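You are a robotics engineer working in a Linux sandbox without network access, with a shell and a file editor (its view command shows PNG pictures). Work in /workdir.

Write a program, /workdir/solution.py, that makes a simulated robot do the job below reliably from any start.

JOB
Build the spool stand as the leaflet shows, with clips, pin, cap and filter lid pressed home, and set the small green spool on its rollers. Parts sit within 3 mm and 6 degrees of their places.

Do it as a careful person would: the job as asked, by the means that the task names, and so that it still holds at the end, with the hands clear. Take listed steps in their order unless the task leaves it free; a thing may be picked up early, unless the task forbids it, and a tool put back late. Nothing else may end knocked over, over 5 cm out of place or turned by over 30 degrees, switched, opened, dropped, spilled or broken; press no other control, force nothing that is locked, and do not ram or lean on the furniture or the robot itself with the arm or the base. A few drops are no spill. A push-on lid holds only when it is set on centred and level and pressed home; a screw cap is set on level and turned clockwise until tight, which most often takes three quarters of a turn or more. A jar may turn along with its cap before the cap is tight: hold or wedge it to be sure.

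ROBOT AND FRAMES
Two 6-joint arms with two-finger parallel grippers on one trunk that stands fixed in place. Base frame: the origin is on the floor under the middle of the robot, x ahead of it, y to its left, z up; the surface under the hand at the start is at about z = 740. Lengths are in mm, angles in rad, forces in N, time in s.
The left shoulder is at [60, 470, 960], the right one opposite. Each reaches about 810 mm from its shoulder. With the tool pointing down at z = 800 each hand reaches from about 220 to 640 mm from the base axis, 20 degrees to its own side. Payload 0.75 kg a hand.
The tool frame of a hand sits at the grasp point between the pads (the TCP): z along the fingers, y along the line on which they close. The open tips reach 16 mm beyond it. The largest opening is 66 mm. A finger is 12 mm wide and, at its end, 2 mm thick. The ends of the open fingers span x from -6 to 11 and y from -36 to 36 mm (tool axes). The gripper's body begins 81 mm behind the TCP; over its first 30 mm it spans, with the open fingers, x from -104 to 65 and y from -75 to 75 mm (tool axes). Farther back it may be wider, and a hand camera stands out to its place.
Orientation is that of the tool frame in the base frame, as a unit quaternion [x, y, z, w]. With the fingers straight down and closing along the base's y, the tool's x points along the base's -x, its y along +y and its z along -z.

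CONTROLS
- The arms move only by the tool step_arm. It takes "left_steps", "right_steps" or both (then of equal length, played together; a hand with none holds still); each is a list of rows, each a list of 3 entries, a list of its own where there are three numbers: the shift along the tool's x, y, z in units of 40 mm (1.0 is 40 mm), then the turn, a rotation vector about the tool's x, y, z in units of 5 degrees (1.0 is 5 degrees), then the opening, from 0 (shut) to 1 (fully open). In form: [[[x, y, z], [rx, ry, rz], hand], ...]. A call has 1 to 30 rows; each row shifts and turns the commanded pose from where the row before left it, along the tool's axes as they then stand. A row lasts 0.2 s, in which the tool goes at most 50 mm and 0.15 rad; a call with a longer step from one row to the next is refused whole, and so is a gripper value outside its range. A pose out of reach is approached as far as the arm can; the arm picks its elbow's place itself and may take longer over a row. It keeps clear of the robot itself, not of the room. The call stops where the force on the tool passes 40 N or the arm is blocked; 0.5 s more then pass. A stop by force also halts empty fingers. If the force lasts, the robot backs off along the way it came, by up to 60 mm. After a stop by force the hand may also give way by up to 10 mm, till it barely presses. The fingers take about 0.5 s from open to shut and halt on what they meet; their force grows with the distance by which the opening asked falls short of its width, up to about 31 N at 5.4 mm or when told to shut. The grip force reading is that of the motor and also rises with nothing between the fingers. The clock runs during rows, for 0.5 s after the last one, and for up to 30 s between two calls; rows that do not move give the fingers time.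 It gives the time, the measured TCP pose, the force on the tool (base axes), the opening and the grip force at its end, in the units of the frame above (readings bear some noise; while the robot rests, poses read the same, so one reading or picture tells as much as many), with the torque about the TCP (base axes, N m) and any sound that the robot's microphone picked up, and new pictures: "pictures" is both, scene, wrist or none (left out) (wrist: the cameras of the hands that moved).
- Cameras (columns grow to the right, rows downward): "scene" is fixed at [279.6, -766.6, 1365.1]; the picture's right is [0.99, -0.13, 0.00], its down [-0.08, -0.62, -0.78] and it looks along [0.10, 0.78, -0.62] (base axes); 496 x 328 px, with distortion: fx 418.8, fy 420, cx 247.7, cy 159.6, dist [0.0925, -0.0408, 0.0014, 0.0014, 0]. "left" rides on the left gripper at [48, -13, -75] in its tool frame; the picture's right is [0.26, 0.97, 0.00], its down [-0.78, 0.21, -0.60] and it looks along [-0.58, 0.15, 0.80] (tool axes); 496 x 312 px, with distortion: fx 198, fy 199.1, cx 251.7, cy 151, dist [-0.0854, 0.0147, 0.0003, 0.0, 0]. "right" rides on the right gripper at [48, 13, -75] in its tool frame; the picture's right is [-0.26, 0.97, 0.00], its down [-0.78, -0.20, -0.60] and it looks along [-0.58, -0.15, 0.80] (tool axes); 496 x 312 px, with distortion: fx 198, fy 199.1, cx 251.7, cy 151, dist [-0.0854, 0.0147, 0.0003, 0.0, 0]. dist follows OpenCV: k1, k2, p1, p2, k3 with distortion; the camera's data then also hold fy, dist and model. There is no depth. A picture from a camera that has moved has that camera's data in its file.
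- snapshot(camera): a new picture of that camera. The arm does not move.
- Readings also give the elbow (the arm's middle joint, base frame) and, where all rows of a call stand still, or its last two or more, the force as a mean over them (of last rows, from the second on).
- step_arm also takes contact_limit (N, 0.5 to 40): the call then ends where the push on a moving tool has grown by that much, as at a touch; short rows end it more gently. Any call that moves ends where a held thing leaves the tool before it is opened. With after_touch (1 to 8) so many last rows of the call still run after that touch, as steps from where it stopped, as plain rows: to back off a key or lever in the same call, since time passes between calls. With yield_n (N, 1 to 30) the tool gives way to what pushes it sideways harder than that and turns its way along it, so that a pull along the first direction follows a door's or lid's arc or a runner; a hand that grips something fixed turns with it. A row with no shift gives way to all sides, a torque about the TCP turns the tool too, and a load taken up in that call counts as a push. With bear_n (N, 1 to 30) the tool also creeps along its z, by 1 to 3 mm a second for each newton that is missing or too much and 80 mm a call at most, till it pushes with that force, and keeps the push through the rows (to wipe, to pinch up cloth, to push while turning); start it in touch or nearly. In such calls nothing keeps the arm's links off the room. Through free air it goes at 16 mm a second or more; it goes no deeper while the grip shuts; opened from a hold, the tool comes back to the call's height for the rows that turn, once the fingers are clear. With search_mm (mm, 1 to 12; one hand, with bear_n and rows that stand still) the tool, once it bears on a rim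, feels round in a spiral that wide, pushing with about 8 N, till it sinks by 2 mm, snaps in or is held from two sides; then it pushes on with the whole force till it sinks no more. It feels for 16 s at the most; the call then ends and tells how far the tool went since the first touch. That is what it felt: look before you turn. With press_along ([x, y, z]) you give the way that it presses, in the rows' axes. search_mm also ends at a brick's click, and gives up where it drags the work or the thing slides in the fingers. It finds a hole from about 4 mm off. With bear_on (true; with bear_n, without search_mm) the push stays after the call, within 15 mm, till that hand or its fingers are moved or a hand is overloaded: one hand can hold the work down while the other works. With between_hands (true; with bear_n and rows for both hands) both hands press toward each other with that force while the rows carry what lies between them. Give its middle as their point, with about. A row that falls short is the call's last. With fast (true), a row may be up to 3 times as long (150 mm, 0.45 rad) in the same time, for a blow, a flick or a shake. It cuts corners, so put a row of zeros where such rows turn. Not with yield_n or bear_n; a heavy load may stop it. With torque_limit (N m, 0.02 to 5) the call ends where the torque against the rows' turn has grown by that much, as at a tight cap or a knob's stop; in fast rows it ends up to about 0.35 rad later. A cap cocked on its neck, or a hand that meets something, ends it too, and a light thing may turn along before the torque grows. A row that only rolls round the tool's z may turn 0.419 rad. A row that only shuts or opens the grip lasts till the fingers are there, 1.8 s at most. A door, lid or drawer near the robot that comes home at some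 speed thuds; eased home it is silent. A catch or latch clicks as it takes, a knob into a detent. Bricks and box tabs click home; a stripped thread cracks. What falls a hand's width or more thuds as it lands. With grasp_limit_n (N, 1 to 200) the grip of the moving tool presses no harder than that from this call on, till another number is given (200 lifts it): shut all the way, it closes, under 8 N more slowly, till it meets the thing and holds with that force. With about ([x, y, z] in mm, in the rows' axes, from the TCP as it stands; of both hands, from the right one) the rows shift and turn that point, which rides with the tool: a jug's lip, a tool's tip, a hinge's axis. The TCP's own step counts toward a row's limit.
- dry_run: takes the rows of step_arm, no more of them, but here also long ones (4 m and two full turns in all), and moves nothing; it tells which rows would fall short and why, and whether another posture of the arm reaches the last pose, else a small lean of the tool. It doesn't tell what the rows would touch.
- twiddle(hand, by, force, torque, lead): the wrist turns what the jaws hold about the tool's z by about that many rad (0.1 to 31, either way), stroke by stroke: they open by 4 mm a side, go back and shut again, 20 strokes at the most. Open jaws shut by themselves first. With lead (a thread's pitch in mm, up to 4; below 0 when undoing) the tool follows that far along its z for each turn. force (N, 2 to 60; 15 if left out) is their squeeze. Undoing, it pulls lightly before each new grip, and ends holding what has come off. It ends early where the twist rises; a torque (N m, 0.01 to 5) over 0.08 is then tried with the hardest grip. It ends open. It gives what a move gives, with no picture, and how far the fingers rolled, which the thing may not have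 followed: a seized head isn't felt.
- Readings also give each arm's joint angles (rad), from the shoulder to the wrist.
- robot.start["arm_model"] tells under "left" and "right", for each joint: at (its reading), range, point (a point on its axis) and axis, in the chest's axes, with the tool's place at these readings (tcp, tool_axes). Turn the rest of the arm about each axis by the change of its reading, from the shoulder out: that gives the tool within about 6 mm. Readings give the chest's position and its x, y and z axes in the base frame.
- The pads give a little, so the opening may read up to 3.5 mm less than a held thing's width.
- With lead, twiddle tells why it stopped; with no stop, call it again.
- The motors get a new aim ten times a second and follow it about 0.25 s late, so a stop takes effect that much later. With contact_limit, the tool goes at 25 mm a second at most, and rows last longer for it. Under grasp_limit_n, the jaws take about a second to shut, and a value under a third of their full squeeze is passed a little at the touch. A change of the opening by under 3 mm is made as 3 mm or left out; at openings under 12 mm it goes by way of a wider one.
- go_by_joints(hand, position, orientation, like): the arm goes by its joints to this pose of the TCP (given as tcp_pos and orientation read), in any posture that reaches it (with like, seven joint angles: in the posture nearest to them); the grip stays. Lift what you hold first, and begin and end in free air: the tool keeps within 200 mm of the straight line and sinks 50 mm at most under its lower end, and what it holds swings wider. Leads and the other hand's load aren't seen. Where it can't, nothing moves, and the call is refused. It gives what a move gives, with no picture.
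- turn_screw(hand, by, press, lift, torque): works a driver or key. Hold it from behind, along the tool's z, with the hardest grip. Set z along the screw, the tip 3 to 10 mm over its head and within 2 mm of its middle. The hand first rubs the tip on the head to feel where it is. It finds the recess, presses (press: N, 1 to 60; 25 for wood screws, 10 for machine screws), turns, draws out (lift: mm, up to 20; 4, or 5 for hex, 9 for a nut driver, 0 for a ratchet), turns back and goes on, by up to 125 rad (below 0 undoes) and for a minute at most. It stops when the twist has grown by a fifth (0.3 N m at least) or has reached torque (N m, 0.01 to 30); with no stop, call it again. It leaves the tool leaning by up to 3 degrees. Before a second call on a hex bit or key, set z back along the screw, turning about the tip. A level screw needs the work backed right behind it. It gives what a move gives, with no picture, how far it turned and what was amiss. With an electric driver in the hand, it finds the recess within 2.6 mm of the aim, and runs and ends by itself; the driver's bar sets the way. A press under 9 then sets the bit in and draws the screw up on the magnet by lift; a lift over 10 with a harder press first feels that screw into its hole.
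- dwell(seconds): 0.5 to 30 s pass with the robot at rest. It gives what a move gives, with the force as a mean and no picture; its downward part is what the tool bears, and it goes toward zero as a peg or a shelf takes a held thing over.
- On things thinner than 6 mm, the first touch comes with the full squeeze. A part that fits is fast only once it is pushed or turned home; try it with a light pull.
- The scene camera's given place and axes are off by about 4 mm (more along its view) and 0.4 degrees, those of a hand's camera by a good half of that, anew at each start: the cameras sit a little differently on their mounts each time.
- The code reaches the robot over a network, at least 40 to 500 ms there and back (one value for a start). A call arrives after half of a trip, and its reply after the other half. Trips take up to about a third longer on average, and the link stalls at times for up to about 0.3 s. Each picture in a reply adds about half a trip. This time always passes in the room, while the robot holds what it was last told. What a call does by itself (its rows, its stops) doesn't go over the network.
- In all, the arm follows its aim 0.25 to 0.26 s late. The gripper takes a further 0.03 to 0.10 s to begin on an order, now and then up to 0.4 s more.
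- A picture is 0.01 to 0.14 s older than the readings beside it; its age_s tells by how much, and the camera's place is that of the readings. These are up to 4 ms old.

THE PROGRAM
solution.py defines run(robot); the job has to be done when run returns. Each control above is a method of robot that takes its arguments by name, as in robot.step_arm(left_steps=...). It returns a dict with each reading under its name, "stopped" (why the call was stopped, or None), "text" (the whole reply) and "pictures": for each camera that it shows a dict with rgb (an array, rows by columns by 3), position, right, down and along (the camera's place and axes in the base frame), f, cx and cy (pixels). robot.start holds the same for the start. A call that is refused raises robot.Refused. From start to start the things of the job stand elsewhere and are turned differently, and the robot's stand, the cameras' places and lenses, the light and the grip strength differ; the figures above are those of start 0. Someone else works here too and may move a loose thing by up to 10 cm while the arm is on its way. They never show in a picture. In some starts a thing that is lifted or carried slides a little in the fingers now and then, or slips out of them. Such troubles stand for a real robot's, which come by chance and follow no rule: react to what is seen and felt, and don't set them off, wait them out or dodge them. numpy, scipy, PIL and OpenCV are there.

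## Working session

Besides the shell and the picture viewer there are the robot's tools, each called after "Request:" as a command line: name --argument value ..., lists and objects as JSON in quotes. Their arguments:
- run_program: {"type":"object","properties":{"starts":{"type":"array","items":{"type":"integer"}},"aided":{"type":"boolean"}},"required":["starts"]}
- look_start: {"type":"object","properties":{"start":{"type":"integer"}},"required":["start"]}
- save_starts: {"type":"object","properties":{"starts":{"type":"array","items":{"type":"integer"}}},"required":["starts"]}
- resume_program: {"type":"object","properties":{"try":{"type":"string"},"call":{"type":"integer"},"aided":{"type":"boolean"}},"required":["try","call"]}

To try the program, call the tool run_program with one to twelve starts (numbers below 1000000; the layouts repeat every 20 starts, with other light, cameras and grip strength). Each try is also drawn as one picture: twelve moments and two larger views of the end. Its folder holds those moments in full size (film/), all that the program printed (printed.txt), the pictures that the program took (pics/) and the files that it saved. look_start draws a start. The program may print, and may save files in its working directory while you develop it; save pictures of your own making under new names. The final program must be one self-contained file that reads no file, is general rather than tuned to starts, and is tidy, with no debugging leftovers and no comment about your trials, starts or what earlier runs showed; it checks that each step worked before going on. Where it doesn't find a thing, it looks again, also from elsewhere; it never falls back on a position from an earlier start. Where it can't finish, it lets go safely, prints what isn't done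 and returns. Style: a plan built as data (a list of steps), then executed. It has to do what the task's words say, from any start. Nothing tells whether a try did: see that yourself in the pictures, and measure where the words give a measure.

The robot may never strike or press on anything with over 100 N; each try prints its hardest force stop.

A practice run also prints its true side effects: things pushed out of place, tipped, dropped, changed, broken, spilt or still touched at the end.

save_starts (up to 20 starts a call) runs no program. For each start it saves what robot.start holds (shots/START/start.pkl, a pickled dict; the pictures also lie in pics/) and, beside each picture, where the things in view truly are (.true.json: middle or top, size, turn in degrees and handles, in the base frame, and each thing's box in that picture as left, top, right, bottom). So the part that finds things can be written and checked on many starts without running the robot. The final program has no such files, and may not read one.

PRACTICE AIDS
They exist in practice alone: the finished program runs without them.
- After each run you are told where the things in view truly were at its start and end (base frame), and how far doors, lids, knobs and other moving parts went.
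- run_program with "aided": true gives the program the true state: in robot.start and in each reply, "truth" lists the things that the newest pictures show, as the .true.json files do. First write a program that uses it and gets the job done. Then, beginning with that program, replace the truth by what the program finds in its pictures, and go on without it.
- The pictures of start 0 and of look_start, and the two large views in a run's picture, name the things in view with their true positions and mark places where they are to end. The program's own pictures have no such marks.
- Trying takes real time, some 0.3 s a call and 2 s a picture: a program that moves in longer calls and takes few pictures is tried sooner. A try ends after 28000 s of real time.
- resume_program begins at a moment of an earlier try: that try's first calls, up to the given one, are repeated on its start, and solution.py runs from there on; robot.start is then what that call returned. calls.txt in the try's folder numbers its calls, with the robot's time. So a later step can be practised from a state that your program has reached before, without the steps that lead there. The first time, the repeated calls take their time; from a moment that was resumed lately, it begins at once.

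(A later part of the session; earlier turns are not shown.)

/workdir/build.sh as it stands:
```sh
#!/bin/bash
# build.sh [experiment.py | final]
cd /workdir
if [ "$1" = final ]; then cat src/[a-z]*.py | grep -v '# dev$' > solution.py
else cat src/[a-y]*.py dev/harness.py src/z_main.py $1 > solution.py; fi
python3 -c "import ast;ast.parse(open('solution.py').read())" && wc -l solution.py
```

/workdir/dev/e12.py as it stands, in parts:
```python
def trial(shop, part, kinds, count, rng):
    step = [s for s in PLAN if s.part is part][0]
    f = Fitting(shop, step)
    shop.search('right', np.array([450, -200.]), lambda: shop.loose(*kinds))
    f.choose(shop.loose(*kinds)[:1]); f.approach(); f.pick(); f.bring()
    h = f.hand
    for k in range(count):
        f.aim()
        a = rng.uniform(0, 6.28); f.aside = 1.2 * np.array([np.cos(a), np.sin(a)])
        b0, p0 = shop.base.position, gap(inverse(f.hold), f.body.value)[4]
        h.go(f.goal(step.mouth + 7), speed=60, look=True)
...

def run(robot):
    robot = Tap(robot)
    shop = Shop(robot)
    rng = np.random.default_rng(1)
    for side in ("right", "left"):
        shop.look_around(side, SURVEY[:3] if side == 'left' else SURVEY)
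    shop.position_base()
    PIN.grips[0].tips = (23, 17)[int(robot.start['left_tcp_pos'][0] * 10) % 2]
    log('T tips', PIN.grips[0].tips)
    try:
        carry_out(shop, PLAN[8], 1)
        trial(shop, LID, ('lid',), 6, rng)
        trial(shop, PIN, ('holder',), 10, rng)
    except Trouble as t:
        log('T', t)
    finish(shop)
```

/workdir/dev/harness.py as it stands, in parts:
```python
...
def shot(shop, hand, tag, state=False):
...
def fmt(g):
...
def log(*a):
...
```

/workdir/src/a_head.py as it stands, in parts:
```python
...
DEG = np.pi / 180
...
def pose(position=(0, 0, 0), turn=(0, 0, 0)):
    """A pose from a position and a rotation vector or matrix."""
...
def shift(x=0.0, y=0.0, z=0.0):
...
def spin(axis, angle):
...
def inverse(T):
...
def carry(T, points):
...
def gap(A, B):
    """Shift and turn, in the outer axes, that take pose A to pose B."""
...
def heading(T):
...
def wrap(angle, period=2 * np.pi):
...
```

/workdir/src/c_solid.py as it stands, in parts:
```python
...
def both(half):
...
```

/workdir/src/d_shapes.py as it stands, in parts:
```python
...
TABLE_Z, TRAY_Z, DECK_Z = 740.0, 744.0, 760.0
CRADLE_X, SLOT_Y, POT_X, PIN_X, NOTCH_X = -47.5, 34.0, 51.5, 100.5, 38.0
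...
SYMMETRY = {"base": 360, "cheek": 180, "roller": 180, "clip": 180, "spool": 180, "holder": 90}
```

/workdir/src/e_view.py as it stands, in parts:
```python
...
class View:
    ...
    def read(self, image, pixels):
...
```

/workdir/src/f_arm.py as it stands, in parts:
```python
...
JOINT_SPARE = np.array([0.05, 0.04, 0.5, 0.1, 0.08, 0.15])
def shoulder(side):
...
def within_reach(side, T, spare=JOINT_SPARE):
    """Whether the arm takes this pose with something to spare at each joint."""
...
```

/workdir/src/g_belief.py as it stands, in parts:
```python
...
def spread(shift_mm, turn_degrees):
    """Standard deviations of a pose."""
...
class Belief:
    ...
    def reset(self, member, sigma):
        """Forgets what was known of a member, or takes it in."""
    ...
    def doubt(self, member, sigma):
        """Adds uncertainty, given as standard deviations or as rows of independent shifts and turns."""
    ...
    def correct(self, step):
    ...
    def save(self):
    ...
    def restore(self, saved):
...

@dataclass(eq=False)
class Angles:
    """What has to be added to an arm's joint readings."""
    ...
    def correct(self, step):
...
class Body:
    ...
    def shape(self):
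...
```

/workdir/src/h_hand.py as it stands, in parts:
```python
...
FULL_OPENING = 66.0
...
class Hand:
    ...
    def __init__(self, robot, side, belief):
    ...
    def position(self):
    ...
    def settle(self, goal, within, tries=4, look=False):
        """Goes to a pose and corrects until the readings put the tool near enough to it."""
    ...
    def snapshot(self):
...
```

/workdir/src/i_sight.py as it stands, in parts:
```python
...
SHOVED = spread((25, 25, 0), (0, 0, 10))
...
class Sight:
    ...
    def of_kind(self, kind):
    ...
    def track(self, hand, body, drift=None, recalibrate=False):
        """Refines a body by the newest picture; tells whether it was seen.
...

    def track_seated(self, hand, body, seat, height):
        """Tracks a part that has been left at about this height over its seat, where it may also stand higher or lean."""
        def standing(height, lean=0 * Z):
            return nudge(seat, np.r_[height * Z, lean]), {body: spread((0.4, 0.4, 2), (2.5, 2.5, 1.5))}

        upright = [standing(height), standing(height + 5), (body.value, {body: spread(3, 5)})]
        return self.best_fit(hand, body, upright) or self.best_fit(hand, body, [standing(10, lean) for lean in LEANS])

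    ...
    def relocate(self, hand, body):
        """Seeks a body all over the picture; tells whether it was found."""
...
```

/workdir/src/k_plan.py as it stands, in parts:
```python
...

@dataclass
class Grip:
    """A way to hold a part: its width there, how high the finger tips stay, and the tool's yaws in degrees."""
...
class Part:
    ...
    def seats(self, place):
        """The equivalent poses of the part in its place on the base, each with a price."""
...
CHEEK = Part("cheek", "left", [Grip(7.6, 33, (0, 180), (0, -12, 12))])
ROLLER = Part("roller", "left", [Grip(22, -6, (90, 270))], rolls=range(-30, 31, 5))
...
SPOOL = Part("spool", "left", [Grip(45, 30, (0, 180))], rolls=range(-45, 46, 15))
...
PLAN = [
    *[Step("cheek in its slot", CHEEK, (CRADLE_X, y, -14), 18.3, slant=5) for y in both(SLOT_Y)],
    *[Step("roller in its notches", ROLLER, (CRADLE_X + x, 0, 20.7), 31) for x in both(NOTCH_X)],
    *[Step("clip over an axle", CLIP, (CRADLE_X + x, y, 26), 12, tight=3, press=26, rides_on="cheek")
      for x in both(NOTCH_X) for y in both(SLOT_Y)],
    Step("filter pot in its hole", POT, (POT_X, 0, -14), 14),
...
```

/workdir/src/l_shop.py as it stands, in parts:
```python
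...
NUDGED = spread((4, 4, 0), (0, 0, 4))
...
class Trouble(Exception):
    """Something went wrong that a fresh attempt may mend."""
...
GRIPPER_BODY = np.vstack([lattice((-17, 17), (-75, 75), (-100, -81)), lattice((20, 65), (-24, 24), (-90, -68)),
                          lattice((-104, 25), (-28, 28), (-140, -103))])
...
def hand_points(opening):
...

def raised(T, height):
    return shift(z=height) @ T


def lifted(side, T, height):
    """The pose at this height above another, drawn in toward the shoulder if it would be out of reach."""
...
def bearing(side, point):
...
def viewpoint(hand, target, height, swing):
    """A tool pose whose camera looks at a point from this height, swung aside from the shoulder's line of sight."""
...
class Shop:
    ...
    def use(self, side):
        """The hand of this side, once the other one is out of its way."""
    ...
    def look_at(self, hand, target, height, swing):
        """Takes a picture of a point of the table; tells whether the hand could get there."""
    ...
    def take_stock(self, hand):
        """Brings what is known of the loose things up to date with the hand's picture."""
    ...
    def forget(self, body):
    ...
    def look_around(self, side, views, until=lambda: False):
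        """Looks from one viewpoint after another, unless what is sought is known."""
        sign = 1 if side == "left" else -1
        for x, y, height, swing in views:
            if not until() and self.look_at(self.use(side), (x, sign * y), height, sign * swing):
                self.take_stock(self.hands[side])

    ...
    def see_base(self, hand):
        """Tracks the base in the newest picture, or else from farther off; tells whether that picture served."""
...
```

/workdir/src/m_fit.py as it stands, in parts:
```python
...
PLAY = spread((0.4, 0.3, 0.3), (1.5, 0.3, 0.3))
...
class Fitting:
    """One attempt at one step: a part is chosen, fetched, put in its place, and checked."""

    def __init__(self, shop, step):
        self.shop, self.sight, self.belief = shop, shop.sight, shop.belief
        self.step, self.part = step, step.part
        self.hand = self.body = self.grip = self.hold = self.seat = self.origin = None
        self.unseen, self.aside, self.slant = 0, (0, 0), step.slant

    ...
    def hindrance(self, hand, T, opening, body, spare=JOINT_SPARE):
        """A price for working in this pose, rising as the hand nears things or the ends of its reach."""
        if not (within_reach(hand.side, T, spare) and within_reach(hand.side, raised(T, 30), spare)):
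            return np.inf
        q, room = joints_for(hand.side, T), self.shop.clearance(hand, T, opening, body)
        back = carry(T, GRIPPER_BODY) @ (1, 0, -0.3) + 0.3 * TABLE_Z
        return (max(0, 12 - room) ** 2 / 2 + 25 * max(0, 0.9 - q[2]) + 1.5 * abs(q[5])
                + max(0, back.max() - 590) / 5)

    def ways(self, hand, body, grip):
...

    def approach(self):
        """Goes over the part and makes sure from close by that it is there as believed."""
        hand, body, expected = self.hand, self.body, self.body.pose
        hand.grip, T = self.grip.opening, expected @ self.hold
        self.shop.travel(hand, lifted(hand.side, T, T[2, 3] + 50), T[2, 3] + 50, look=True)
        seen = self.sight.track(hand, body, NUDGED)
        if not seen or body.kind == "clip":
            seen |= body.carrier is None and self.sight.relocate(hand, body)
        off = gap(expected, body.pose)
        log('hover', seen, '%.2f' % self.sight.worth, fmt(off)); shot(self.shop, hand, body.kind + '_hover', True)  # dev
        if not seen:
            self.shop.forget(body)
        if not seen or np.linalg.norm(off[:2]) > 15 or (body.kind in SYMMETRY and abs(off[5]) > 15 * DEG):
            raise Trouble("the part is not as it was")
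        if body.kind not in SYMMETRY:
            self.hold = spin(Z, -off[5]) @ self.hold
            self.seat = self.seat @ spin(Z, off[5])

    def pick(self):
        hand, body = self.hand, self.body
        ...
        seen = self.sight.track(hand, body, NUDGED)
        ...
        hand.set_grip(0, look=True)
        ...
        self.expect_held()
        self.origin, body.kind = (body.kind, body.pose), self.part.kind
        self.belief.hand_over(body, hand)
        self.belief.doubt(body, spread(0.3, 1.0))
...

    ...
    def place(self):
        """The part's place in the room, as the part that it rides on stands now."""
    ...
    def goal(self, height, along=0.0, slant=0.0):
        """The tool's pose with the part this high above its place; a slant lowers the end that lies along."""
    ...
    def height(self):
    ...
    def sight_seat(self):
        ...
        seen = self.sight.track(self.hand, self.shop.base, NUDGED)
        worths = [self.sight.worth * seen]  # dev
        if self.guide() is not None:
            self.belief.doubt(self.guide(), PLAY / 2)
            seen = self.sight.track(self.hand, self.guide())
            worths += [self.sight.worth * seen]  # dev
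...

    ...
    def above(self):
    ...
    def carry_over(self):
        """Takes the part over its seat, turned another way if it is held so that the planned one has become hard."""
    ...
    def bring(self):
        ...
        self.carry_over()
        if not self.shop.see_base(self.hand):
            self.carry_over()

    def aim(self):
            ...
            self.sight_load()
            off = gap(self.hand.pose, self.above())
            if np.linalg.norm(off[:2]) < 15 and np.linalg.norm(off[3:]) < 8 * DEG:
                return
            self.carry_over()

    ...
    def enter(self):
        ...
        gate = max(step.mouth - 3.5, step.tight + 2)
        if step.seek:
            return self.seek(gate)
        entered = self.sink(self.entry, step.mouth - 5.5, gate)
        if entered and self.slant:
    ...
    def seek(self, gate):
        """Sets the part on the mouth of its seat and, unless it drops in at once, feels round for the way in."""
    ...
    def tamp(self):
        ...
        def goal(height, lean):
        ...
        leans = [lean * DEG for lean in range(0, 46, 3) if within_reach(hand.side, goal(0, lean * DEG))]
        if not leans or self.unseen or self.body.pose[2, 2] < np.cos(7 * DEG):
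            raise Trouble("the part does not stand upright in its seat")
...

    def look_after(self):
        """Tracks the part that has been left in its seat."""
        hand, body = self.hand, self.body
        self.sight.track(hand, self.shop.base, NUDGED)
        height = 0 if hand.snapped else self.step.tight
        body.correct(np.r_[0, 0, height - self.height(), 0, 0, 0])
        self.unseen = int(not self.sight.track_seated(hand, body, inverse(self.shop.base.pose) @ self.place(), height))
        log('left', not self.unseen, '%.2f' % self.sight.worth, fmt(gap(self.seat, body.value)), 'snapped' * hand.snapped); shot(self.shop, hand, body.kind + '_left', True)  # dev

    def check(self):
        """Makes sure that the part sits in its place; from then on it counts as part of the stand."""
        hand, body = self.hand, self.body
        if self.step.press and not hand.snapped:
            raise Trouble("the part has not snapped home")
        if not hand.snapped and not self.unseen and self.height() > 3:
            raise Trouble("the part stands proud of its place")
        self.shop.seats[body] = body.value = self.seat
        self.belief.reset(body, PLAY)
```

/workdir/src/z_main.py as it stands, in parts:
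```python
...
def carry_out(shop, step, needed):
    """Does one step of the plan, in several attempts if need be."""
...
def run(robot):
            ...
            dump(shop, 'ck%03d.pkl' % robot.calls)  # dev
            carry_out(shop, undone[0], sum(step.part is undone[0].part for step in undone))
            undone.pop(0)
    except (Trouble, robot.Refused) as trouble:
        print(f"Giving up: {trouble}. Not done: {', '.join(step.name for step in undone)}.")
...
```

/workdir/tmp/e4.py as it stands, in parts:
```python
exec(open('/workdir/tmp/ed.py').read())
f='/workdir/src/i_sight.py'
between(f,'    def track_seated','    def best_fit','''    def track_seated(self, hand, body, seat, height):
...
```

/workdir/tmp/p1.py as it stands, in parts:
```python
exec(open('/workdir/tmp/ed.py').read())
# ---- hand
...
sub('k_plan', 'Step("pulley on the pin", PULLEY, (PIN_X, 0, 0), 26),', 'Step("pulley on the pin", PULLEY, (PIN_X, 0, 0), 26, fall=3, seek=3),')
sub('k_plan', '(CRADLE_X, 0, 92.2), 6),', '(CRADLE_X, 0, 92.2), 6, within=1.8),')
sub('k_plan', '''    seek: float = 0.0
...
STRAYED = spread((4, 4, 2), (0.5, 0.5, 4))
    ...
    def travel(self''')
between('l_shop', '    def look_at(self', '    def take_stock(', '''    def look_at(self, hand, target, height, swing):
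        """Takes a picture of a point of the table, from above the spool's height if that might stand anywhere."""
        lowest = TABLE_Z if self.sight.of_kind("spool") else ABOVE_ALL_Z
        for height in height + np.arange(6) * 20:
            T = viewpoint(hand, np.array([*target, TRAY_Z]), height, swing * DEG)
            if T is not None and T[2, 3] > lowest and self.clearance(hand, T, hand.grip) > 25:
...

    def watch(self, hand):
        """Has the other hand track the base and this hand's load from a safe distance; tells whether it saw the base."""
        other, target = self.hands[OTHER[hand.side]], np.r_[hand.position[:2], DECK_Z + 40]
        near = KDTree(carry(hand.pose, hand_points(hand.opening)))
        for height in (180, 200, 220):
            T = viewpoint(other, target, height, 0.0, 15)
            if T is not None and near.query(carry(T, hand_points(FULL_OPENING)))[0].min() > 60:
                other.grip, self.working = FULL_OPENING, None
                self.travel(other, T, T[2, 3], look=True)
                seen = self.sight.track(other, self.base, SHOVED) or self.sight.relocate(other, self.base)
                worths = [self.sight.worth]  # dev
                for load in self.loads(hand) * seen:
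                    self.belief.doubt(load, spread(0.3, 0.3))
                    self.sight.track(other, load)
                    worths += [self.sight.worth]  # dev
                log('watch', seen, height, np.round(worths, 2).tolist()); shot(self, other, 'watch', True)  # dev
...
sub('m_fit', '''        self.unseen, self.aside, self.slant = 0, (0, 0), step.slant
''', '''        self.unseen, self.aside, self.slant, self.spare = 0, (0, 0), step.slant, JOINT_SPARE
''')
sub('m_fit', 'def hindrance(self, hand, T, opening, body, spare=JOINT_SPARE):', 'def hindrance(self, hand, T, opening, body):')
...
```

```bash
cd /workdir; cat > tmp/ed.py <<'E'
def _p(f): return f if '/' in f else '/workdir/src/'+f+'.py'
def sub(f,a,b,n=1):
    f=_p(f);s=open(f).read();assert s.count(a)>=1,(f,a);open(f,'w').write(s.replace(a,b,n))
def between(f,a,b,new):
    f=_p(f);s=open(f).read();i=s.index(a);j=s.index(b,i+1) if b else len(s);open(f,'w').write(s[:i]+new+s[j:])
E
python3 tmp/p1.py; cat > tmp/p2.py <<'E'
exec(open('/workdir/tmp/ed.py').read())
sub('l_shop', '''        lowest = TABLE_Z if self.sight.of_kind("spool") else ABOVE_ALL_Z
''', '''        lowest = TABLE_Z if self.sight.of_kind("spool") else ABOVE_ALL_Z
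        self.use(hand.side)
''')
sub('l_shop', 'self.look_at(self.use(side), (x', 'self.look_at(self.hands[side], (x')
sub('m_fit', '''        self.unseen, self.aside, self.slant, self.spare = 0, (0, 0), step.slant, JOINT_SPARE
''', '''        self.aside, self.slant, self.spare = (0, 0), step.slant, JOINT_SPARE
        self.unseen, self.blind = 0, False
''')
between('m_fit', '    def approach(self):', '    def pick(self):', '''    def spot(self, sees):
        """Whether the part is seen in the newest picture, or else from other sides, from where the hand comes back."""
        hand, here = self.hand, self.hand.pose
        if sees():
            return True
        seen = any(self.shop.look_at(hand, self.body.position[:2], 160, swing) and sees() for swing in (30, -30))
        log('spot', seen); shot(self.shop, hand, self.body.kind + '_spot', True)  # dev
        self.shop.travel(hand, here, here[2, 3])
        return seen

    def sees_loose(self):
        hand, body = self.hand, self.body
        seen = self.sight.track(hand, body, STRAYED)
        return (not seen or body.kind == "clip") and self.sight.relocate(hand, body) or seen

    def sees_seated(self):
        self.sight.track(self.hand, self.shop.base, NUDGED)
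        return self.sight.track_seated(self.hand, self.body, inverse(self.shop.base.pose) @ self.place(), self.height())

    def approach(self):
        """Goes over the part and makes sure from close by that it is there as believed."""
        hand, body, expected = self.hand, self.body, self.body.pose
        hand.grip, T = self.grip.opening, expected @ self.hold
        self.shop.travel(hand, lifted(hand.side, T, T[2, 3] + 50), T[2, 3] + 50, look=True)
        seen = self.spot(self.sees_loose if body.carrier is None else self.sees_seated)
        off = gap(expected, body.pose)
        log('hover', seen, '%.2f' % self.sight.worth, fmt(off)); shot(self.shop, hand, body.kind + '_hover', True)  # dev
        if not seen:
            self.shop.forget(body)
        if not seen or np.linalg.norm(off[:2]) > 15 or (body.kind in SYMMETRY and abs(off[5]) > 15 * DEG):
            raise Trouble("the part is not as it was")
        if body.kind not in SYMMETRY:
            self.hold = spin(Z, -off[5]) @ self.hold
            self.seat = self.seat @ spin(Z, off[5])

''')
sub('m_fit', '''        seen = self.sight.track(hand, body, NUDGED)
        log('around\'''', '''        seen = self.sight.track(hand, body, STRAYED)
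        log('around\'''')
sub('m_fit', '''        seen = self.sight.track(hand, body, NUDGED)
        log('shut\'''', '''        seen = self.sight.track(hand, body, STRAYED)
        log('shut\'''')
sub('m_fit', '''        self.origin, body.kind = (body.kind, body.pose), self.part.kind
''', '''        if body.kind != "holder":
            self.sight.vacated.append((body.position, body.shape.radius + 15))
        self.origin, body.kind = (body.kind, body.pose), self.part.kind
''')
sub('m_fit', '''        worths = [self.sight.worth * seen]  # dev
''', '''        worths = [self.sight.worth * seen]  # dev
        if self.blind and not seen:
            self.shop.watch(self.hand)
''')
sub('m_fit', '''        if not self.shop.see_base(self.hand):
            self.carry_over()
''', '''        self.blind = not self.shop.see_base(self.hand)
        if self.hand.view is None or self.astray():
            self.carry_over()

    def astray(self):
        off = gap(self.hand.pose, self.above())
        return np.linalg.norm(off[:2]) > 15 or np.linalg.norm(off[3:]) > 8 * DEG
''')
sub('m_fit', '''            off = gap(self.hand.pose, self.above())
            if np.linalg.norm(off[:2]) < 15 and np.linalg.norm(off[3:]) < 8 * DEG:
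                return
''', '''            if not self.astray():
                return
''')
sub('m_fit', '''        if step.seek:
            return self.seek(gate)
''', '''        if step.within:
            hand.settle(self.goal(step.mouth), (step.within / 2, step.within / 2, 3))
        if step.seek:
            return self.seek(gate)
''')
sub('m_fit', 'if not leans or self.unseen or self.body.pose[2, 2]', 'if not leans or self.body.pose[2, 2]')
between('m_fit', '    def look_after(self):', None, '''    def look_after(self):
        """Tracks the part that has been left in its seat."""
        hand, body = self.hand, self.body
        self.shop.use(hand.side)
        body.correct(np.r_[0, 0, (0 if hand.snapped else self.step.tight) - self.height(), 0, 0, 0])
        self.unseen = int(not (self.sees_seated() if hand.snapped else self.spot(self.sees_seated)))
        log('left', not self.unseen, '%.2f' % self.sight.worth, fmt(gap(self.seat, body.value)), 'snapped' * hand.snapped); shot(self.shop, hand, body.kind + '_left', True)  # dev

    def check(self):
        """Makes sure that the part sits in its place; from then on it counts as part of the stand."""
        hand, body, step = self.hand, self.body, self.step
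        if step.press and not hand.snapped:
            raise Trouble("the part has not snapped home")
        if not hand.snapped and not self.unseen and self.height() > 3:
            raise Trouble("the part stands proud of its place")
        ends = (body.value - self.seat)[1, 3] + np.array(both(NOTCH_X / 2)) * body.value[0, 1]
        if step.within and not self.unseen and np.abs(ends).max() > step.within + 0.3 * self.attempt:
            raise Trouble("the part sits off its middle")
        self.shop.seats[body] = body.value = self.seat
        self.belief.reset(body, PLAY)


''')
sub('m_fit', 'def __init__(self, shop, step):', 'def __init__(self, shop, step, attempt):')
sub('m_fit', 'self.step, self.part = step, step.part', 'self.step, self.part, self.attempt = step, step.part, attempt')
sub('k_plan', 'within=1.8', 'within=1.5')
sub('z_main', 'Fitting(shop, step)', 'Fitting(shop, step, attempt)')
sub('z_main', '''def run(robot):''', '''def due(shop, undone):
    """The steps for the leaflet's next kind of part, the seat farthest from the shoulder first."""
    return sorted((step for step in undone if step.part is undone[0].part),
                  key=lambda step: -np.linalg.norm(carry(shop.base.pose, step.place) - shoulder(step.part.side)))


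def run(robot):''')
sub('z_main', '''            carry_out(shop, undone[0], sum(step.part is undone[0].part for step in undone))
            undone.pop(0)
''', '''            steps = due(shop, undone)
            carry_out(shop, steps[0], len(steps))
            undone.remove(steps[0])
''')
sub('k_plan', '@dataclass\nclass Step:', '@dataclass(eq=False)\nclass Step:')
E
python3 tmp/p2.py; ./build.sh; cat > dev/e20.py <<'E'

PLAN[:] = [s for s in PLAN if s.part in (CHEEK, ROLLER, SPOOL)]
_finish = finish
def finish(shop):
    step = PLAN[-1]
    rng = np.random.default_rng(0)
    def true():
        h = shop.hands['left']; h.snapshot()
        T = {t['name']: t for t in h.reply['truth']}
        b, s = T.get('spool stand base'), T.get('small green spool')
        if b and s:
            a = np.radians(b['yaw']); p = np.array(s['centre']) - b['centre']
            log('TRUE y %.1f z %.0f yaw %.0f' % (-p[0] * np.sin(a) + p[1] * np.cos(a), s['centre'][2], (s['yaw'] - b['yaw'] + 90) % 180 - 90))
    for k in range(3):
        body = shop.sight.of_kind('spool')[0]
        shop.seats.pop(body, None)
        f = Fitting(shop, step, 9)
        try:
            f.run([body])
        except Trouble as t:
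            log('trouble', t)
        true()
    _finish(shop)
E
./build.sh dev/e20.py
```

```text
2145 solution.py
2168 solution.py
```

Request:
run_program --starts '[38,40,39]' --aided true

```text
start 38: the program ran to its end; ended at 366 s after 172 calls; force stops 0; side effects: none; picture: runs/033_start38/film.png
truly, at the start (base frame, mm): spool stand base middle [429.0, -9.0, 750.0], turned -52.0 degrees; side cheek middle [363.0, 339.0, 770.0], turned -85.0 degrees; spool roller middle [391.0, 252.0, 758.0], turned -85.0 degrees; side cheek middle [423.0, 345.0, 770.0], turned -85.0 degrees; spool roller middle [396.0, 198.0, 758.0], turned -85.0 degrees; filter pot middle [475.0, -221.0, 761.0], turned -88.0 degrees; filter wad middle [477.0, -291.0, 759.0], turned -88.0 degrees; guide pulley middle [552.0, -288.0, 751.0], turned -88.0 degrees; small green spool middle [512.0, 299.0, 814.0], turned -85.0 degrees; axle clip middle [399.0, -219.0, 756.0], turned -88.0 degrees; axle clip middle [401.0, -274.0, 756.0], turned -88.0 degrees; axle clip middle [403.0, -329.0, 756.0], turned -88.0 degrees; axle clip middle [405.0, -384.0, 756.0], turned -88.0 degrees; filter lid middle [480.0, -366.0, 752.0], turned -88.0 degrees; pulley pin middle [549.0, -218.0, 764.0], turned -88.0 degrees; pin cap middle [555.0, -363.0, 751.0], turned -88.0 degrees
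truly, at the end (base frame, mm): spool stand base middle [424.0, -21.0, 750.0], turned -35.0 degrees; side cheek middle [365.0, -22.0, 772.0], turned -35.0 degrees; spool roller middle [353.0, 27.0, 780.0], turned -35.0 degrees; side cheek middle [404.0, 34.0, 772.0], turned 145.0 degrees; spool roller middle [417.0, -15.0, 780.0], turned 145.0 degrees; filter pot middle [475.0, -221.0, 761.0], turned -88.0 degrees; filter wad middle [477.0, -291.0, 759.0], turned -88.0 degrees; guide pulley middle [552.0, -288.0, 751.0], turned -88.0 degrees; small green spool middle [385.0, 6.0, 851.0], turned -35.0 degrees; axle clip middle [399.0, -219.0, 756.0], turned -88.0 degrees; axle clip middle [401.0, -274.0, 756.0], turned -88.0 degrees; axle clip middle [403.0, -329.0, 756.0], turned -88.0 degrees; axle clip middle [405.0, -384.0, 756.0], turned -88.0 degrees; filter lid middle [480.0, -366.0, 752.0], turned -88.0 degrees; pulley pin middle [549.0, -218.0, 764.0], turned -88.0 degrees; pin cap middle [555.0, -363.0, 751.0], turned -88.0 degrees

start 40: the program ran to its end; ended at 481 s after 217 calls; force stops 0; side effects: none; picture: runs/033_start40/film.png
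truly, at the start (base frame, mm): spool stand base middle [432.0, 56.0, 750.0], turned 91.0 degrees; side cheek middle [369.0, 394.0, 770.0], turned -84.0 degrees; spool roller middle [399.0, 308.0, 758.0], turned -84.0 degrees; side cheek middle [428.0, 401.0, 770.0], turned -84.0 degrees; spool roller middle [405.0, 253.0, 758.0], turned -84.0 degrees; filter pot middle [434.0, -185.0, 761.0], turned -75.0 degrees; filter wad middle [452.0, -252.0, 759.0], turned -75.0 degrees; guide pulley middle [525.0, -233.0, 751.0], turned -75.0 degrees; small green spool middle [519.0, 357.0, 814.0], turned -84.0 degrees; axle clip middle [360.0, -199.0, 756.0], turned -75.0 degrees; axle clip middle [374.0, -252.0, 756.0], turned -75.0 degrees; axle clip middle [388.0, -305.0, 756.0], turned -75.0 degrees; axle clip middle [402.0, -358.0, 756.0], turned -75.0 degrees; filter lid middle [471.0, -325.0, 752.0], turned -75.0 degrees; pulley pin middle [507.0, -166.0, 764.0], turned -75.0 degrees; pin cap middle [543.0, -306.0, 751.0], turned -75.0 degrees
truly, at the end (base frame, mm): spool stand base middle [413.0, -20.0, 750.0], turned -26.0 degrees; side cheek middle [355.0, -30.0, 772.0], turned -26.0 degrees; spool roller middle [335.0, 17.0, 780.0], turned -26.0 degrees; spool roller middle [404.0, -16.0, 780.0], turned 154.0 degrees; filter pot middle [434.0, -185.0, 761.0], turned -75.0 degrees; small green spool middle [370.0, 2.0, 851.0], turned -26.0 degrees; axle clip middle [360.0, -199.0, 756.0], turned -75.0 degrees; axle clip middle [374.0, -252.0, 756.0], turned -75.0 degrees; axle clip middle [388.0, -305.0, 756.0], turned -75.0 degrees; axle clip middle [402.0, -358.0, 756.0], turned -75.0 degrees; filter lid middle [471.0, -325.0, 752.0], turned -75.0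 degrees; pin cap middle [543.0, -306.0, 751.0], turned -75.0 degrees; spool stand fittings tray middle [459.0, -261.0, 748.0], turned -75.0 degrees; spool stand leaflet middle [762.0, 58.0, 873.0], turned -88.0 degrees; spool stand parts tray middle [457.0, 352.0, 746.0], turned -84.0 degrees

start 39: the program ran to its end; ended at 361 s after 177 calls; force stops 0; side effects: none; picture: runs/033_start39/film.png
truly, at the start (base frame, mm): spool stand base middle [333.0, 90.0, 750.0], turned 81.0 degrees; side cheek middle [310.0, 447.0, 770.0], turned -90.0 degrees; spool roller middle [329.0, 358.0, 758.0], turned -90.0 degrees; side cheek middle [370.0, 447.0, 770.0], turned -90.0 degrees; spool roller middle [329.0, 303.0, 758.0], turned -90.0 degrees; filter pot middle [432.0, -132.0, 761.0], turned -92.0 degrees; filter wad middle [429.0, -202.0, 759.0], turned -92.0 degrees; guide pulley middle [504.0, -206.0, 751.0], turned -92.0 degrees; small green spool middle [455.0, 392.0, 814.0], turned -90.0 degrees; axle clip middle [357.0, -124.0, 756.0], turned -92.0 degrees; axle clip middle [355.0, -179.0, 756.0], turned -92.0 degrees; axle clip middle [352.0, -234.0, 756.0], turned -92.0 degrees; axle clip middle [350.0, -289.0, 756.0], turned -92.0 degrees; filter lid middle [426.0, -277.0, 752.0], turned -92.0 degrees; pulley pin middle [507.0, -136.0, 764.0], turned -92.0 degrees; pin cap middle [501.0, -281.0, 751.0], turned -92.0 degrees
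truly, at the end (base frame, mm): spool stand base middle [370.0, 21.0, 750.0], turned -25.0 degrees; side cheek middle [313.0, 10.0, 772.0], turned -25.0 degrees; spool roller middle [292.0, 59.0, 780.0], turned -25.0 degrees; side cheek middle [341.0, 72.0, 772.0], turned 155.0 degrees; filter pot middle [432.0, -132.0, 761.0], turned -92.0 degrees; filter wad middle [429.0, -202.0, 759.0], turned -92.0 degrees; guide pulley middle [504.0, -206.0, 751.0], turned -92.0 degrees; small green spool middle [328.0, 44.0, 851.0], turned -25.0 degrees; axle clip middle [357.0, -124.0, 756.0], turned -92.0 degrees; axle clip middle [355.0, -179.0, 756.0], turned -92.0 degrees; axle clip middle [352.0, -234.0, 756.0], turned -92.0 degrees; axle clip middle [350.0, -289.0, 756.0], turned -92.0 degrees; filter lid middle [426.0, -277.0, 752.0], turned -92.0 degrees; pulley pin middle [507.0, -136.0, 764.0], turned -92.0 degrees; pin cap middle [501.0, -281.0, 751.0], turned -92.0 degrees; spool stand fittings tray middle [433.0, -213.0, 748.0], turned -92.0 degrees
```

```bash
cd /workdir; for s in 38 40 39; do echo "## $s"; grep -E 'route|slid' runs/033_start$s/printed.txt | cut -c1-110; sed -n '/== spool/,$p' runs/033_start$s/printed.txt | grep -vE 'found|^$|hover True|around True|shut|load' | cut -c1-100; done
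```

```text
## 38
 18 route 10 [428.2 -10.  -52.2] [420.2 -26.  -32.2] 21 -> 6 10 right
 20 route 10 [428.5  -9.9 -52.1] [420.5 -25.9 -32.1] 21 -> 6 10 right
 27 slid [-0.1 -2.5 -0.4 | -0.9 0.2 0.2] [12.5 15.8 -6.2]
 27 slid [-0.3 -2.6 -1.2 | -0.9 0.2 0.2] [12.5 15.8 -6.2] 
 30 route 28 [423.4 -21.9 -34.5] [343.4 -53.9 -89.5] 8 -> 3 28 right
 90 == spool on the rollers left price 5 lean 5/5
 97 base unseen 0.00
 98 watch True 220 [1.0, 0.98]
 99 watch True 220 [0.97, 0.96]
 99 seat 0.00 [4.7 -0.9 34.7 | 0.6 -0.7 -0.4]
101 watch True 200 [1.0, 0.92]
101 seat 0.00 [0.7 3.3 5.8 | 1.1 0.2 -0.2]
105 try 2.5 [-0.2 0.7 -0.3 | 0.4 0.2 -0.1] [-1.   0.8  0.9] 
109 left True 1.00 [-1.5 0.5 0.1 | -0.5 0.1 0.2] 
The spool stand is built and the spool is on its rollers.
111 == spool on the rollers left price 4 lean 5/5
120 base unseen 0.00
121 watch True 220 [0.95, 0.98]
122 watch True 220 [0.98, 0.0]
122 seat 0.00 [0.5 -2.7 41.0 | 0.6 -0.6 0.3]
124 watch True 200 [0.98, 0.94]
124 seat 0.00 [0.0 2.0 8.4 | 0.8 -0.3 -0.2]
129 try 2.5 [1.3 -1.8 3.9 | -0.3 -0.2 0.0] [ 3.1 -4.8  0.1] 
130 try 2.5 [-0.1 0.1 2.1 | 0.1 0.0 -0.1] [ 6.6 -9.1 -0.4] 
134 left True 1.00 [-1.0 -1.0 0.1 | 0.1 0.1 -0.1] 
135 TRUE y -1.6 z 851 yaw 0
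135 == spool on the rollers left price 4 lean 5/5
142 base unseen 0.00
143 watch True 220 [0.97, 0.97]
144 watch True 220 [0.98, 0.97]
144 seat 0.00 [-1.0 -0.2 30.8 | 0.9 -0.1 -0.0]
146 watch True 200 [0.99, 0.0]
146 seat 0.00 [-1.3 0.3 10.6 | 0.4 0.3 -0.0]
149 try 2.5 [0.2 -1.4 0.7 | -0.3 0.0 -0.1] [ 1.4 -2.7  1.7] 
153 left True 0.99 [-1.3 -1.5 0.5 | 0.1 0.2 -0.0] 
154 TRUE y -1.6 z 851 yaw 0
154 == spool on the rollers left price 4 lean 5/5
160 base unseen 0.00
161 watch True 220 [1.0, 0.98]
162 watch True 220 [0.99, 0.95]
162 seat 0.00 [-1.3 -0.8 34.3 | 0.9 0.1 0.1]
164 watch True 200 [1.0, 0.97]
164 seat 0.00 [-3.1 -0.4 10.0 | 0.5 0.3 -0.3]
167 try 2.5 [0.8 -0.1 0.5 | -0.2 0.0 0.1] [ 1.1 -2.5  2. ] 
171 left True 1.00 [-0.8 -0.2 0.2 | -0.3 0.1 -0.1] 
172 TRUE y -0.3 z 851 yaw 0
.
## 40
 18 route 36 [432.7  60.5  91.7] [424.7 -11.5 -23.3] 53 -> 11 36 left
 19 route 36 [432.8  60.5  91.7] [424.8  -3.5 -28.3] 53 -> 13 36 left
 20 route 36 [433.2  60.3  91.6] [425.2 -11.7 -23.4] 53 -> 11 36 left
 34 slid [-13.8 -11.4 1.5 | -0.9 0.3 -1.9] [-6.3 19.6  7.1]
 35 slid [4.2 6.6 1.6 | -0.8 0.4 1.0] [-6.9 15.8  3.6]
 36 slid [6.3 7.8 1.5 | -0.5 0.8 1.1] [ 17.1 -13.4  -5.9]
 36 slid [6.3 6.6 2.5 | -0.5 0.8 1.1] [ 17.1 -13.4  -5.9] 
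 39 route 3 [415.1 -15.9 -25. ] [415.1 -15.9 -25. ] 7 -> 7 3 right
140 == spool on the rollers left price 5 lean 5/5
146 base unseen 0.00
147 watch True 220 [0.99, 0.92]
148 watch True 220 [0.99, 0.92]
148 seat 0.00 [-1.4 1.1 32.6 | 1.1 0.2 0.2]
150 watch True 200 [0.99, 0.89]
150 seat 0.00 [2.8 1.4 12.0 | 0.3 0.1 0.4]
155 try 2.5 [0.5 -0.9 0.5 | -0.1 -0.1 0.0] [-1.3  4.7  0.2] 
159 left True 1.00 [-1.4 -0.6 0.0 | 0.1 0.2 -0.0] 
The spool stand is built and the spool is on its rollers.
161 == spool on the rollers left price 4 lean 5/5
168 base unseen 0.00
169 watch True 220 [0.96, 0.93]
170 watch True 220 [0.99, 0.93]
170 seat 0.00 [-0.4 2.9 24.4 | 1.4 0.9 0.4]
172 watch True 200 [0.93, 0.86]
172 seat 0.00 [-1.1 0.2 10.6 | 0.5 0.0 0.2]
174 try 2.5 [-1.3 -0.2 -0.3 | -0.2 0.2 -0.3] [-1.6  1.8 -1. ] 
178 left True 1.00 [-1.2 -0.1 0.0 | -0.3 0.1 -0.1] 
179 TRUE y 0.0 z 851 yaw 0
179 == spool on the rollers left price 4 lean 5/5
188 base unseen 0.00
189 watch True 220 [0.99, 0.95]
190 watch True 220 [0.99, 0.97]
190 seat 0.00 [0.8 2.0 36.5 | 0.8 -0.1 0.1]
192 watch True 200 [0.96, 0.9]
192 seat 0.00 [-1.5 2.1 8.8 | 0.6 0.3 0.2]
195 try 2.5 [-0.3 0.6 -0.3 | 0.1 0.1 0.2] [-7.3 10.8 -1.1] 
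199 left True 0.98 [-1.1 0.3 0.0 | -0.4 0.1 0.1] 
200 TRUE y 1.4 z 851 yaw 0
200 == spool on the rollers left price 4 lean 5/5
206 base unseen 0.00
207 watch True 220 [0.99, 0.92]
208 watch True 220 [0.96, 0.95]
208 seat 0.00 [1.4 1.9 36.9 | 0.7 -0.3 0.2]
210 watch True 200 [0.97, 0.9]
210 seat 0.00 [-1.3 1.1 8.2 | 0.4 0.4 0.0]
212 try 2.5 [0.6 -0.6 1.0 | -0.1 -0.2 0.2] [ 3.4 -6.   1.6] 
216 left True 0.99 [-1.1 0.0 -0.2 | -0.3 0.1 0.0] 
217 TRUE y 0.9 z 851 yaw 0
.
## 39
 18 route 37 [342.9  88.9  81.1] [374.9  16.9 -23.9] 47 -> 9 37 left
 23 route 37 [341.8  89.2  81.3] [373.8  17.2 -23.7] 47 -> 9 37 left
 32 slid [-9.4 -9.8 0.8 | -1.3 -0.4 -0.6] [-11.7  23.5   7.2]
 33 slid [-7.2 -2.2 0.7 | -1.2 0.3 -0.8] [-5.1 17.3  6.5]
 34 slid [-6.9 -2.6 0.8 | -0.8 0.6 -0.7] [17.7 -7.1 -1.4]
 34 slid [-7.0 -1.8 1.5 | -0.8 0.6 -0.7] [17.7 -7.1 -1.4] 
 37 route 11 [379.6  20.5 -24.9] [387.6 -11.5  -9.9] 11 -> 9 11 left
105 == spool on the rollers left price 3 lean 0/0
112 base unseen 0.00
113 watch True 220 [0.98, 0.94]
114 watch True 220 [0.94, 0.94]
114 seat 0.00 [2.3 2.3 34.9 | 0.9 -0.3 -0.2]
116 watch True 200 [0.94, 0.93]
116 seat 0.00 [-0.2 0.3 11.3 | 0.4 0.3 0.3]
118 try 2.5 [-0.3 -0.2 -0.1 | 0.0 0.2 0.1] [ 0.7 -0.8  1.4] 
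122 left True 1.00 [-1.1 0.5 -0.3 | -0.3 0.1 0.3] 
The spool stand is built and the spool is on its rollers.
124 == spool on the rollers left price 2 lean 0/0
133 base unseen 0.00
134 watch True 220 [0.97, 0.94]
135 watch True 220 [0.94, 0.94]
135 seat 0.00 [-1.2 2.1 27.6 | 1.4 0.5 -0.4]
137 watch True 200 [0.92, 0.97]
137 seat 0.00 [-0.8 0.9 13.1 | 0.3 0.2 0.2]
139 try 2.5 [-1.3 0.0 0.0 | 0.2 -0.0 -0.3] [-3.7  6.2 -1.4] 
143 left True 1.00 [-0.9 0.6 -0.2 | -0.4 -0.5 0.2] 
144 TRUE y 2.2 z 851 yaw 1
144 == spool on the rollers left price 2 lean 0/0
152 base unseen 0.00
153 watch True 220 [0.96, 0.94]
154 watch True 220 [0.94, 0.95]
154 seat 0.00 [0.6 2.1 32.4 | 1.0 0.0 0.0]
156 watch True 200 [0.92, 0.94]
156 seat 0.00 [-1.2 -0.8 13.6 | 0.3 -0.0 0.0]
159 try 2.5 [-0.9 -0.5 0.1 | -0.1 -0.1 -0.1] [ 1.3 -1.7 -1. ] 
163 left True 0.99 [-0.8 0.4 -0.1 | -0.2 0.0 0.1] 
164 TRUE y 2.2 z 851 yaw 0
164 == spool on the rollers left price 2 lean 0/0
170 seat 1.00 [-1.6 3.4 27.6 | 1.0 0.6 -0.2]
171 seat 0.00 [0.1 -0.7 14.3 | -0.0 -0.2 0.0]
173 try 2.5 [0.2 -0.4 0.7 | -0.0 -0.1 0.1] [0.5 0.2 0.4] 
176 left True 0.96 [-1.7 0.6 0.9 | -1.0 0.2 0.3] 
177 TRUE y 3.1 z 851 yaw 0
.
```

```bash
cd /workdir; cat > tmp/p3.py <<'E'
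exec(open('/workdir/tmp/ed.py').read())
between('l_shop', '    def watch(self', '    def take_stock(', '''    def watch(self, hand):
        """Has the other hand look along the base from a safe distance; tells whether it saw the base."""
        other, target = self.hands[OTHER[hand.side]], np.r_[hand.position[:2], DECK_Z + 40]
        near, along = KDTree(carry(hand.pose, hand_points(hand.opening))), heading(self.base.pose) - bearing(other.side, target)
        for swing in sorted(np.arange(-75, 76, 15) * DEG, key=lambda swing: abs(wrap(swing - along, np.pi))):
            for T in filter(np.any, (viewpoint(other, target, height, swing, 15) for height in (180, 200, 220))):
                if near.query(carry(T, hand_points(FULL_OPENING)))[0].min() > 50 and not overhang(T):
                    other.grip, self.working = FULL_OPENING, None
                    self.travel(other, T, T[2, 3], look=True)
                    seen = self.sight.track(other, self.base, SHOVED) or self.sight.relocate(other, self.base)
                    log('watch', seen, '%.0f %.0f %.2f' % (swing / DEG, wrap(swing - along, np.pi) / DEG, self.sight.worth)); shot(self, other, 'watch', True)  # dev
                    return seen
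        return False

''')
sub('l_shop', '''def raised(T, height):''', '''def overhang(T):
    """How far the gripper reaches past the work, toward the leaflet that leans back behind it."""
    return max(0.0, (carry(T, GRIPPER_BODY) @ (1, 0, -0.3)).max() + 0.3 * TABLE_Z - 590)


def raised(T, height):''')
sub('m_fit', '''        back = carry(T, GRIPPER_BODY) @ (1, 0, -0.3) + 0.3 * TABLE_Z
        return (max(0, 12 - room) ** 2 / 2 + 25 * max(0, 0.9 - q[2]) + 1.5 * abs(q[5])
                + max(0, back.max() - 590) / 5)
''', '''        return max(0, 12 - room) ** 2 / 2 + 25 * max(0, 0.9 - q[2]) + 1.5 * abs(q[5]) + overhang(T) / 5
''')
sub('m_fit', '''        if self.blind and not seen:
            self.shop.watch(self.hand)
''', '''        if self.blind and not seen and self.shop.watch(self.hand):
            self.belief.doubt(self.body, spread(0.3, 0.3))
            self.sight.track(self.shop.hands[OTHER[self.hand.side]], self.body)
            worths += [self.sight.worth]  # dev
''')
sub('i_sight', '''    def track_seated(self, hand, body, seat, height):''', '''    def track_seated(self, hand, body, seat, height, play):''')
sub('i_sight', '{body: spread((0.4, 0.4, 2), (2.5, 2.5, 1.5))}', '{body: play}')
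sub('m_fit', '''        return self.sight.track_seated(self.hand, self.body, inverse(self.shop.base.pose) @ self.place(), self.height())
''', '''        return self.sight.track_seated(self.hand, self.body, inverse(self.shop.base.pose) @ self.place(), self.height(),
                                       ON_ROLLERS if self.step.within else IN_SOCKET)
''')
sub('m_fit', 'ASIDE = ', '''IN_SOCKET, ON_ROLLERS = spread((0.4, 0.4, 2), (2.5, 2.5, 1.5)), spread((0.5, 3, 1), (0.3, 0.3, 3))
ASIDE = ''')
E
python3 tmp/p3.py; python3 - <<'E'
s=open('/workdir/dev/e20.py').read()
s=s.replace("""        true()
""","""        true()
        def est(h):
            saved = shop.belief.save()
            shop.belief.doubt(body, ON_ROLLERS)
            ok = shop.sight.track(h, body)
            log('EST', h.side, ok, fmt(gap(f.seat, body.value))); shot(shop, h, 'est', True)
            shop.belief.restore(saved)
        L = shop.hands['left']
        if shop.watch(L): est(shop.hands['right'])
        shop.use('left')
        T = shift(*(L.pose[:3, :3] @ (110, 0, 0))[:2]) @ L.pose
        if within_reach('left', T):
            shop.travel(L, T, T[2, 3], look=True)
            if shop.sight.track(L, shop.base, NUDGED): est(L)
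""")
open('/workdir/dev/e20.py','w').write(s)
E
./build.sh dev/e20.py
```

```text
2183 solution.py
```

Request:
run_program --starts '[59,44]' --aided true

```text
start 59: the program ran to its end; ended at 467 s after 219 calls; force stops 0; side effects: none; picture: runs/034_start59/film.png
truly, at the start (base frame, mm): spool stand base middle [333.0, 90.0, 750.0], turned 81.0 degrees; side cheek middle [310.0, 447.0, 770.0], turned -90.0 degrees; spool roller middle [329.0, 358.0, 758.0], turned -90.0 degrees; side cheek middle [370.0, 447.0, 770.0], turned -90.0 degrees; spool roller middle [329.0, 303.0, 758.0], turned -90.0 degrees; filter pot middle [432.0, -132.0, 761.0], turned -92.0 degrees; filter wad middle [429.0, -202.0, 759.0], turned -92.0 degrees; guide pulley middle [504.0, -206.0, 751.0], turned -92.0 degrees; small green spool middle [455.0, 392.0, 814.0], turned -90.0 degrees; axle clip middle [357.0, -124.0, 756.0], turned -92.0 degrees; axle clip middle [355.0, -179.0, 756.0], turned -92.0 degrees; axle clip middle [352.0, -234.0, 756.0], turned -92.0 degrees; axle clip middle [350.0, -289.0, 756.0], turned -92.0 degrees; filter lid middle [426.0, -277.0, 752.0], turned -92.0 degrees; pulley pin middle [507.0, -136.0, 764.0], turned -92.0 degrees; pin cap middle [501.0, -281.0, 751.0], turned -92.0 degrees
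truly, at the end (base frame, mm): spool stand base middle [374.0, -17.0, 750.0], turned -7.0 degrees; side cheek middle [322.0, -45.0, 772.0], turned 174.0 degrees; spool roller middle [288.0, -8.0, 780.0], turned -6.0 degrees; side cheek middle [330.0, 23.0, 772.0], turned 174.0 degrees; spool roller middle [364.0, -17.0, 780.0], turned -6.0 degrees; filter pot middle [432.0, -132.0, 761.0], turned -92.0 degrees; filter wad middle [429.0, -202.0, 759.0], turned -92.0 degrees; guide pulley middle [504.0, -206.0, 751.0], turned -92.0 degrees; small green spool middle [326.0, -10.0, 851.0], turned -6.0 degrees; axle clip middle [357.0, -124.0, 756.0], turned -92.0 degrees; axle clip middle [355.0, -179.0, 756.0], turned -92.0 degrees; axle clip middle [352.0, -234.0, 756.0], turned -92.0 degrees; axle clip middle [350.0, -289.0, 756.0], turned -92.0 degrees; filter lid middle [426.0, -277.0, 752.0], turned -92.0 degrees; pin cap middle [501.0, -281.0, 751.0], turned -92.0 degrees; spool stand parts tray middle [394.0, 391.0, 746.0], turned -90.0 degrees

start 44: the program ran to its end; ended at 454 s after 211 calls; force stops 0; side effects: none; picture: runs/034_start44/film.png
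truly, at the start (base frame, mm): spool stand base middle [482.0, -9.0, 750.0], turned 106.0 degrees; side cheek middle [381.0, 361.0, 770.0], turned -93.0 degrees; spool roller middle [396.0, 271.0, 758.0], turned -93.0 degrees; side cheek middle [441.0, 358.0, 770.0], turned -93.0 degrees; spool roller middle [393.0, 216.0, 758.0], turned -93.0 degrees; filter pot middle [456.0, -255.0, 761.0], turned -98.0 degrees; filter wad middle [446.0, -325.0, 759.0], turned -98.0 degrees; guide pulley middle [520.0, -335.0, 751.0], turned -98.0 degrees; small green spool middle [523.0, 299.0, 814.0], turned -93.0 degrees; axle clip middle [383.0, -239.0, 756.0], turned -98.0 degrees; axle clip middle [375.0, -294.0, 756.0], turned -98.0 degrees; axle clip middle [367.0, -348.0, 756.0], turned -98.0 degrees; axle clip middle [359.0, -403.0, 756.0], turned -98.0 degrees; filter lid middle [435.0, -399.0, 752.0], turned -98.0 degrees; pulley pin middle [530.0, -266.0, 764.0], turned -98.0 degrees; pin cap middle [509.0, -410.0, 751.0], turned -98.0 degrees
truly, at the end (base frame, mm): spool stand base middle [369.0, -50.0, 750.0], turned -105.0 degrees; side cheek middle [414.0, -13.0, 772.0], turned 75.0 degrees; spool roller middle [390.0, 33.0, 780.0], turned 75.0 degrees; side cheek middle [348.0, 5.0, 772.0], turned 75.0 degrees; spool roller middle [370.0, -41.0, 780.0], turned -105.0 degrees; filter pot middle [456.0, -255.0, 761.0], turned -98.0 degrees; filter wad middle [446.0, -325.0, 759.0], turned -98.0 degrees; guide pulley middle [520.0, -335.0, 751.0], turned -98.0 degrees; small green spool middle [381.0, -4.0, 851.0], turned -105.0 degrees; axle clip middle [383.0, -239.0, 756.0], turned -98.0 degrees; axle clip middle [375.0, -294.0, 756.0], turned -98.0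 degrees; axle clip middle [367.0, -348.0, 756.0], turned -98.0 degrees; axle clip middle [359.0, -403.0, 756.0], turned -98.0 degrees; filter lid middle [435.0, -399.0, 752.0], turned -98.0 degrees; pulley pin middle [530.0, -266.0, 764.0], turned -98.0 degrees; pin cap middle [509.0, -410.0, 751.0], turned -98.0 degrees
```

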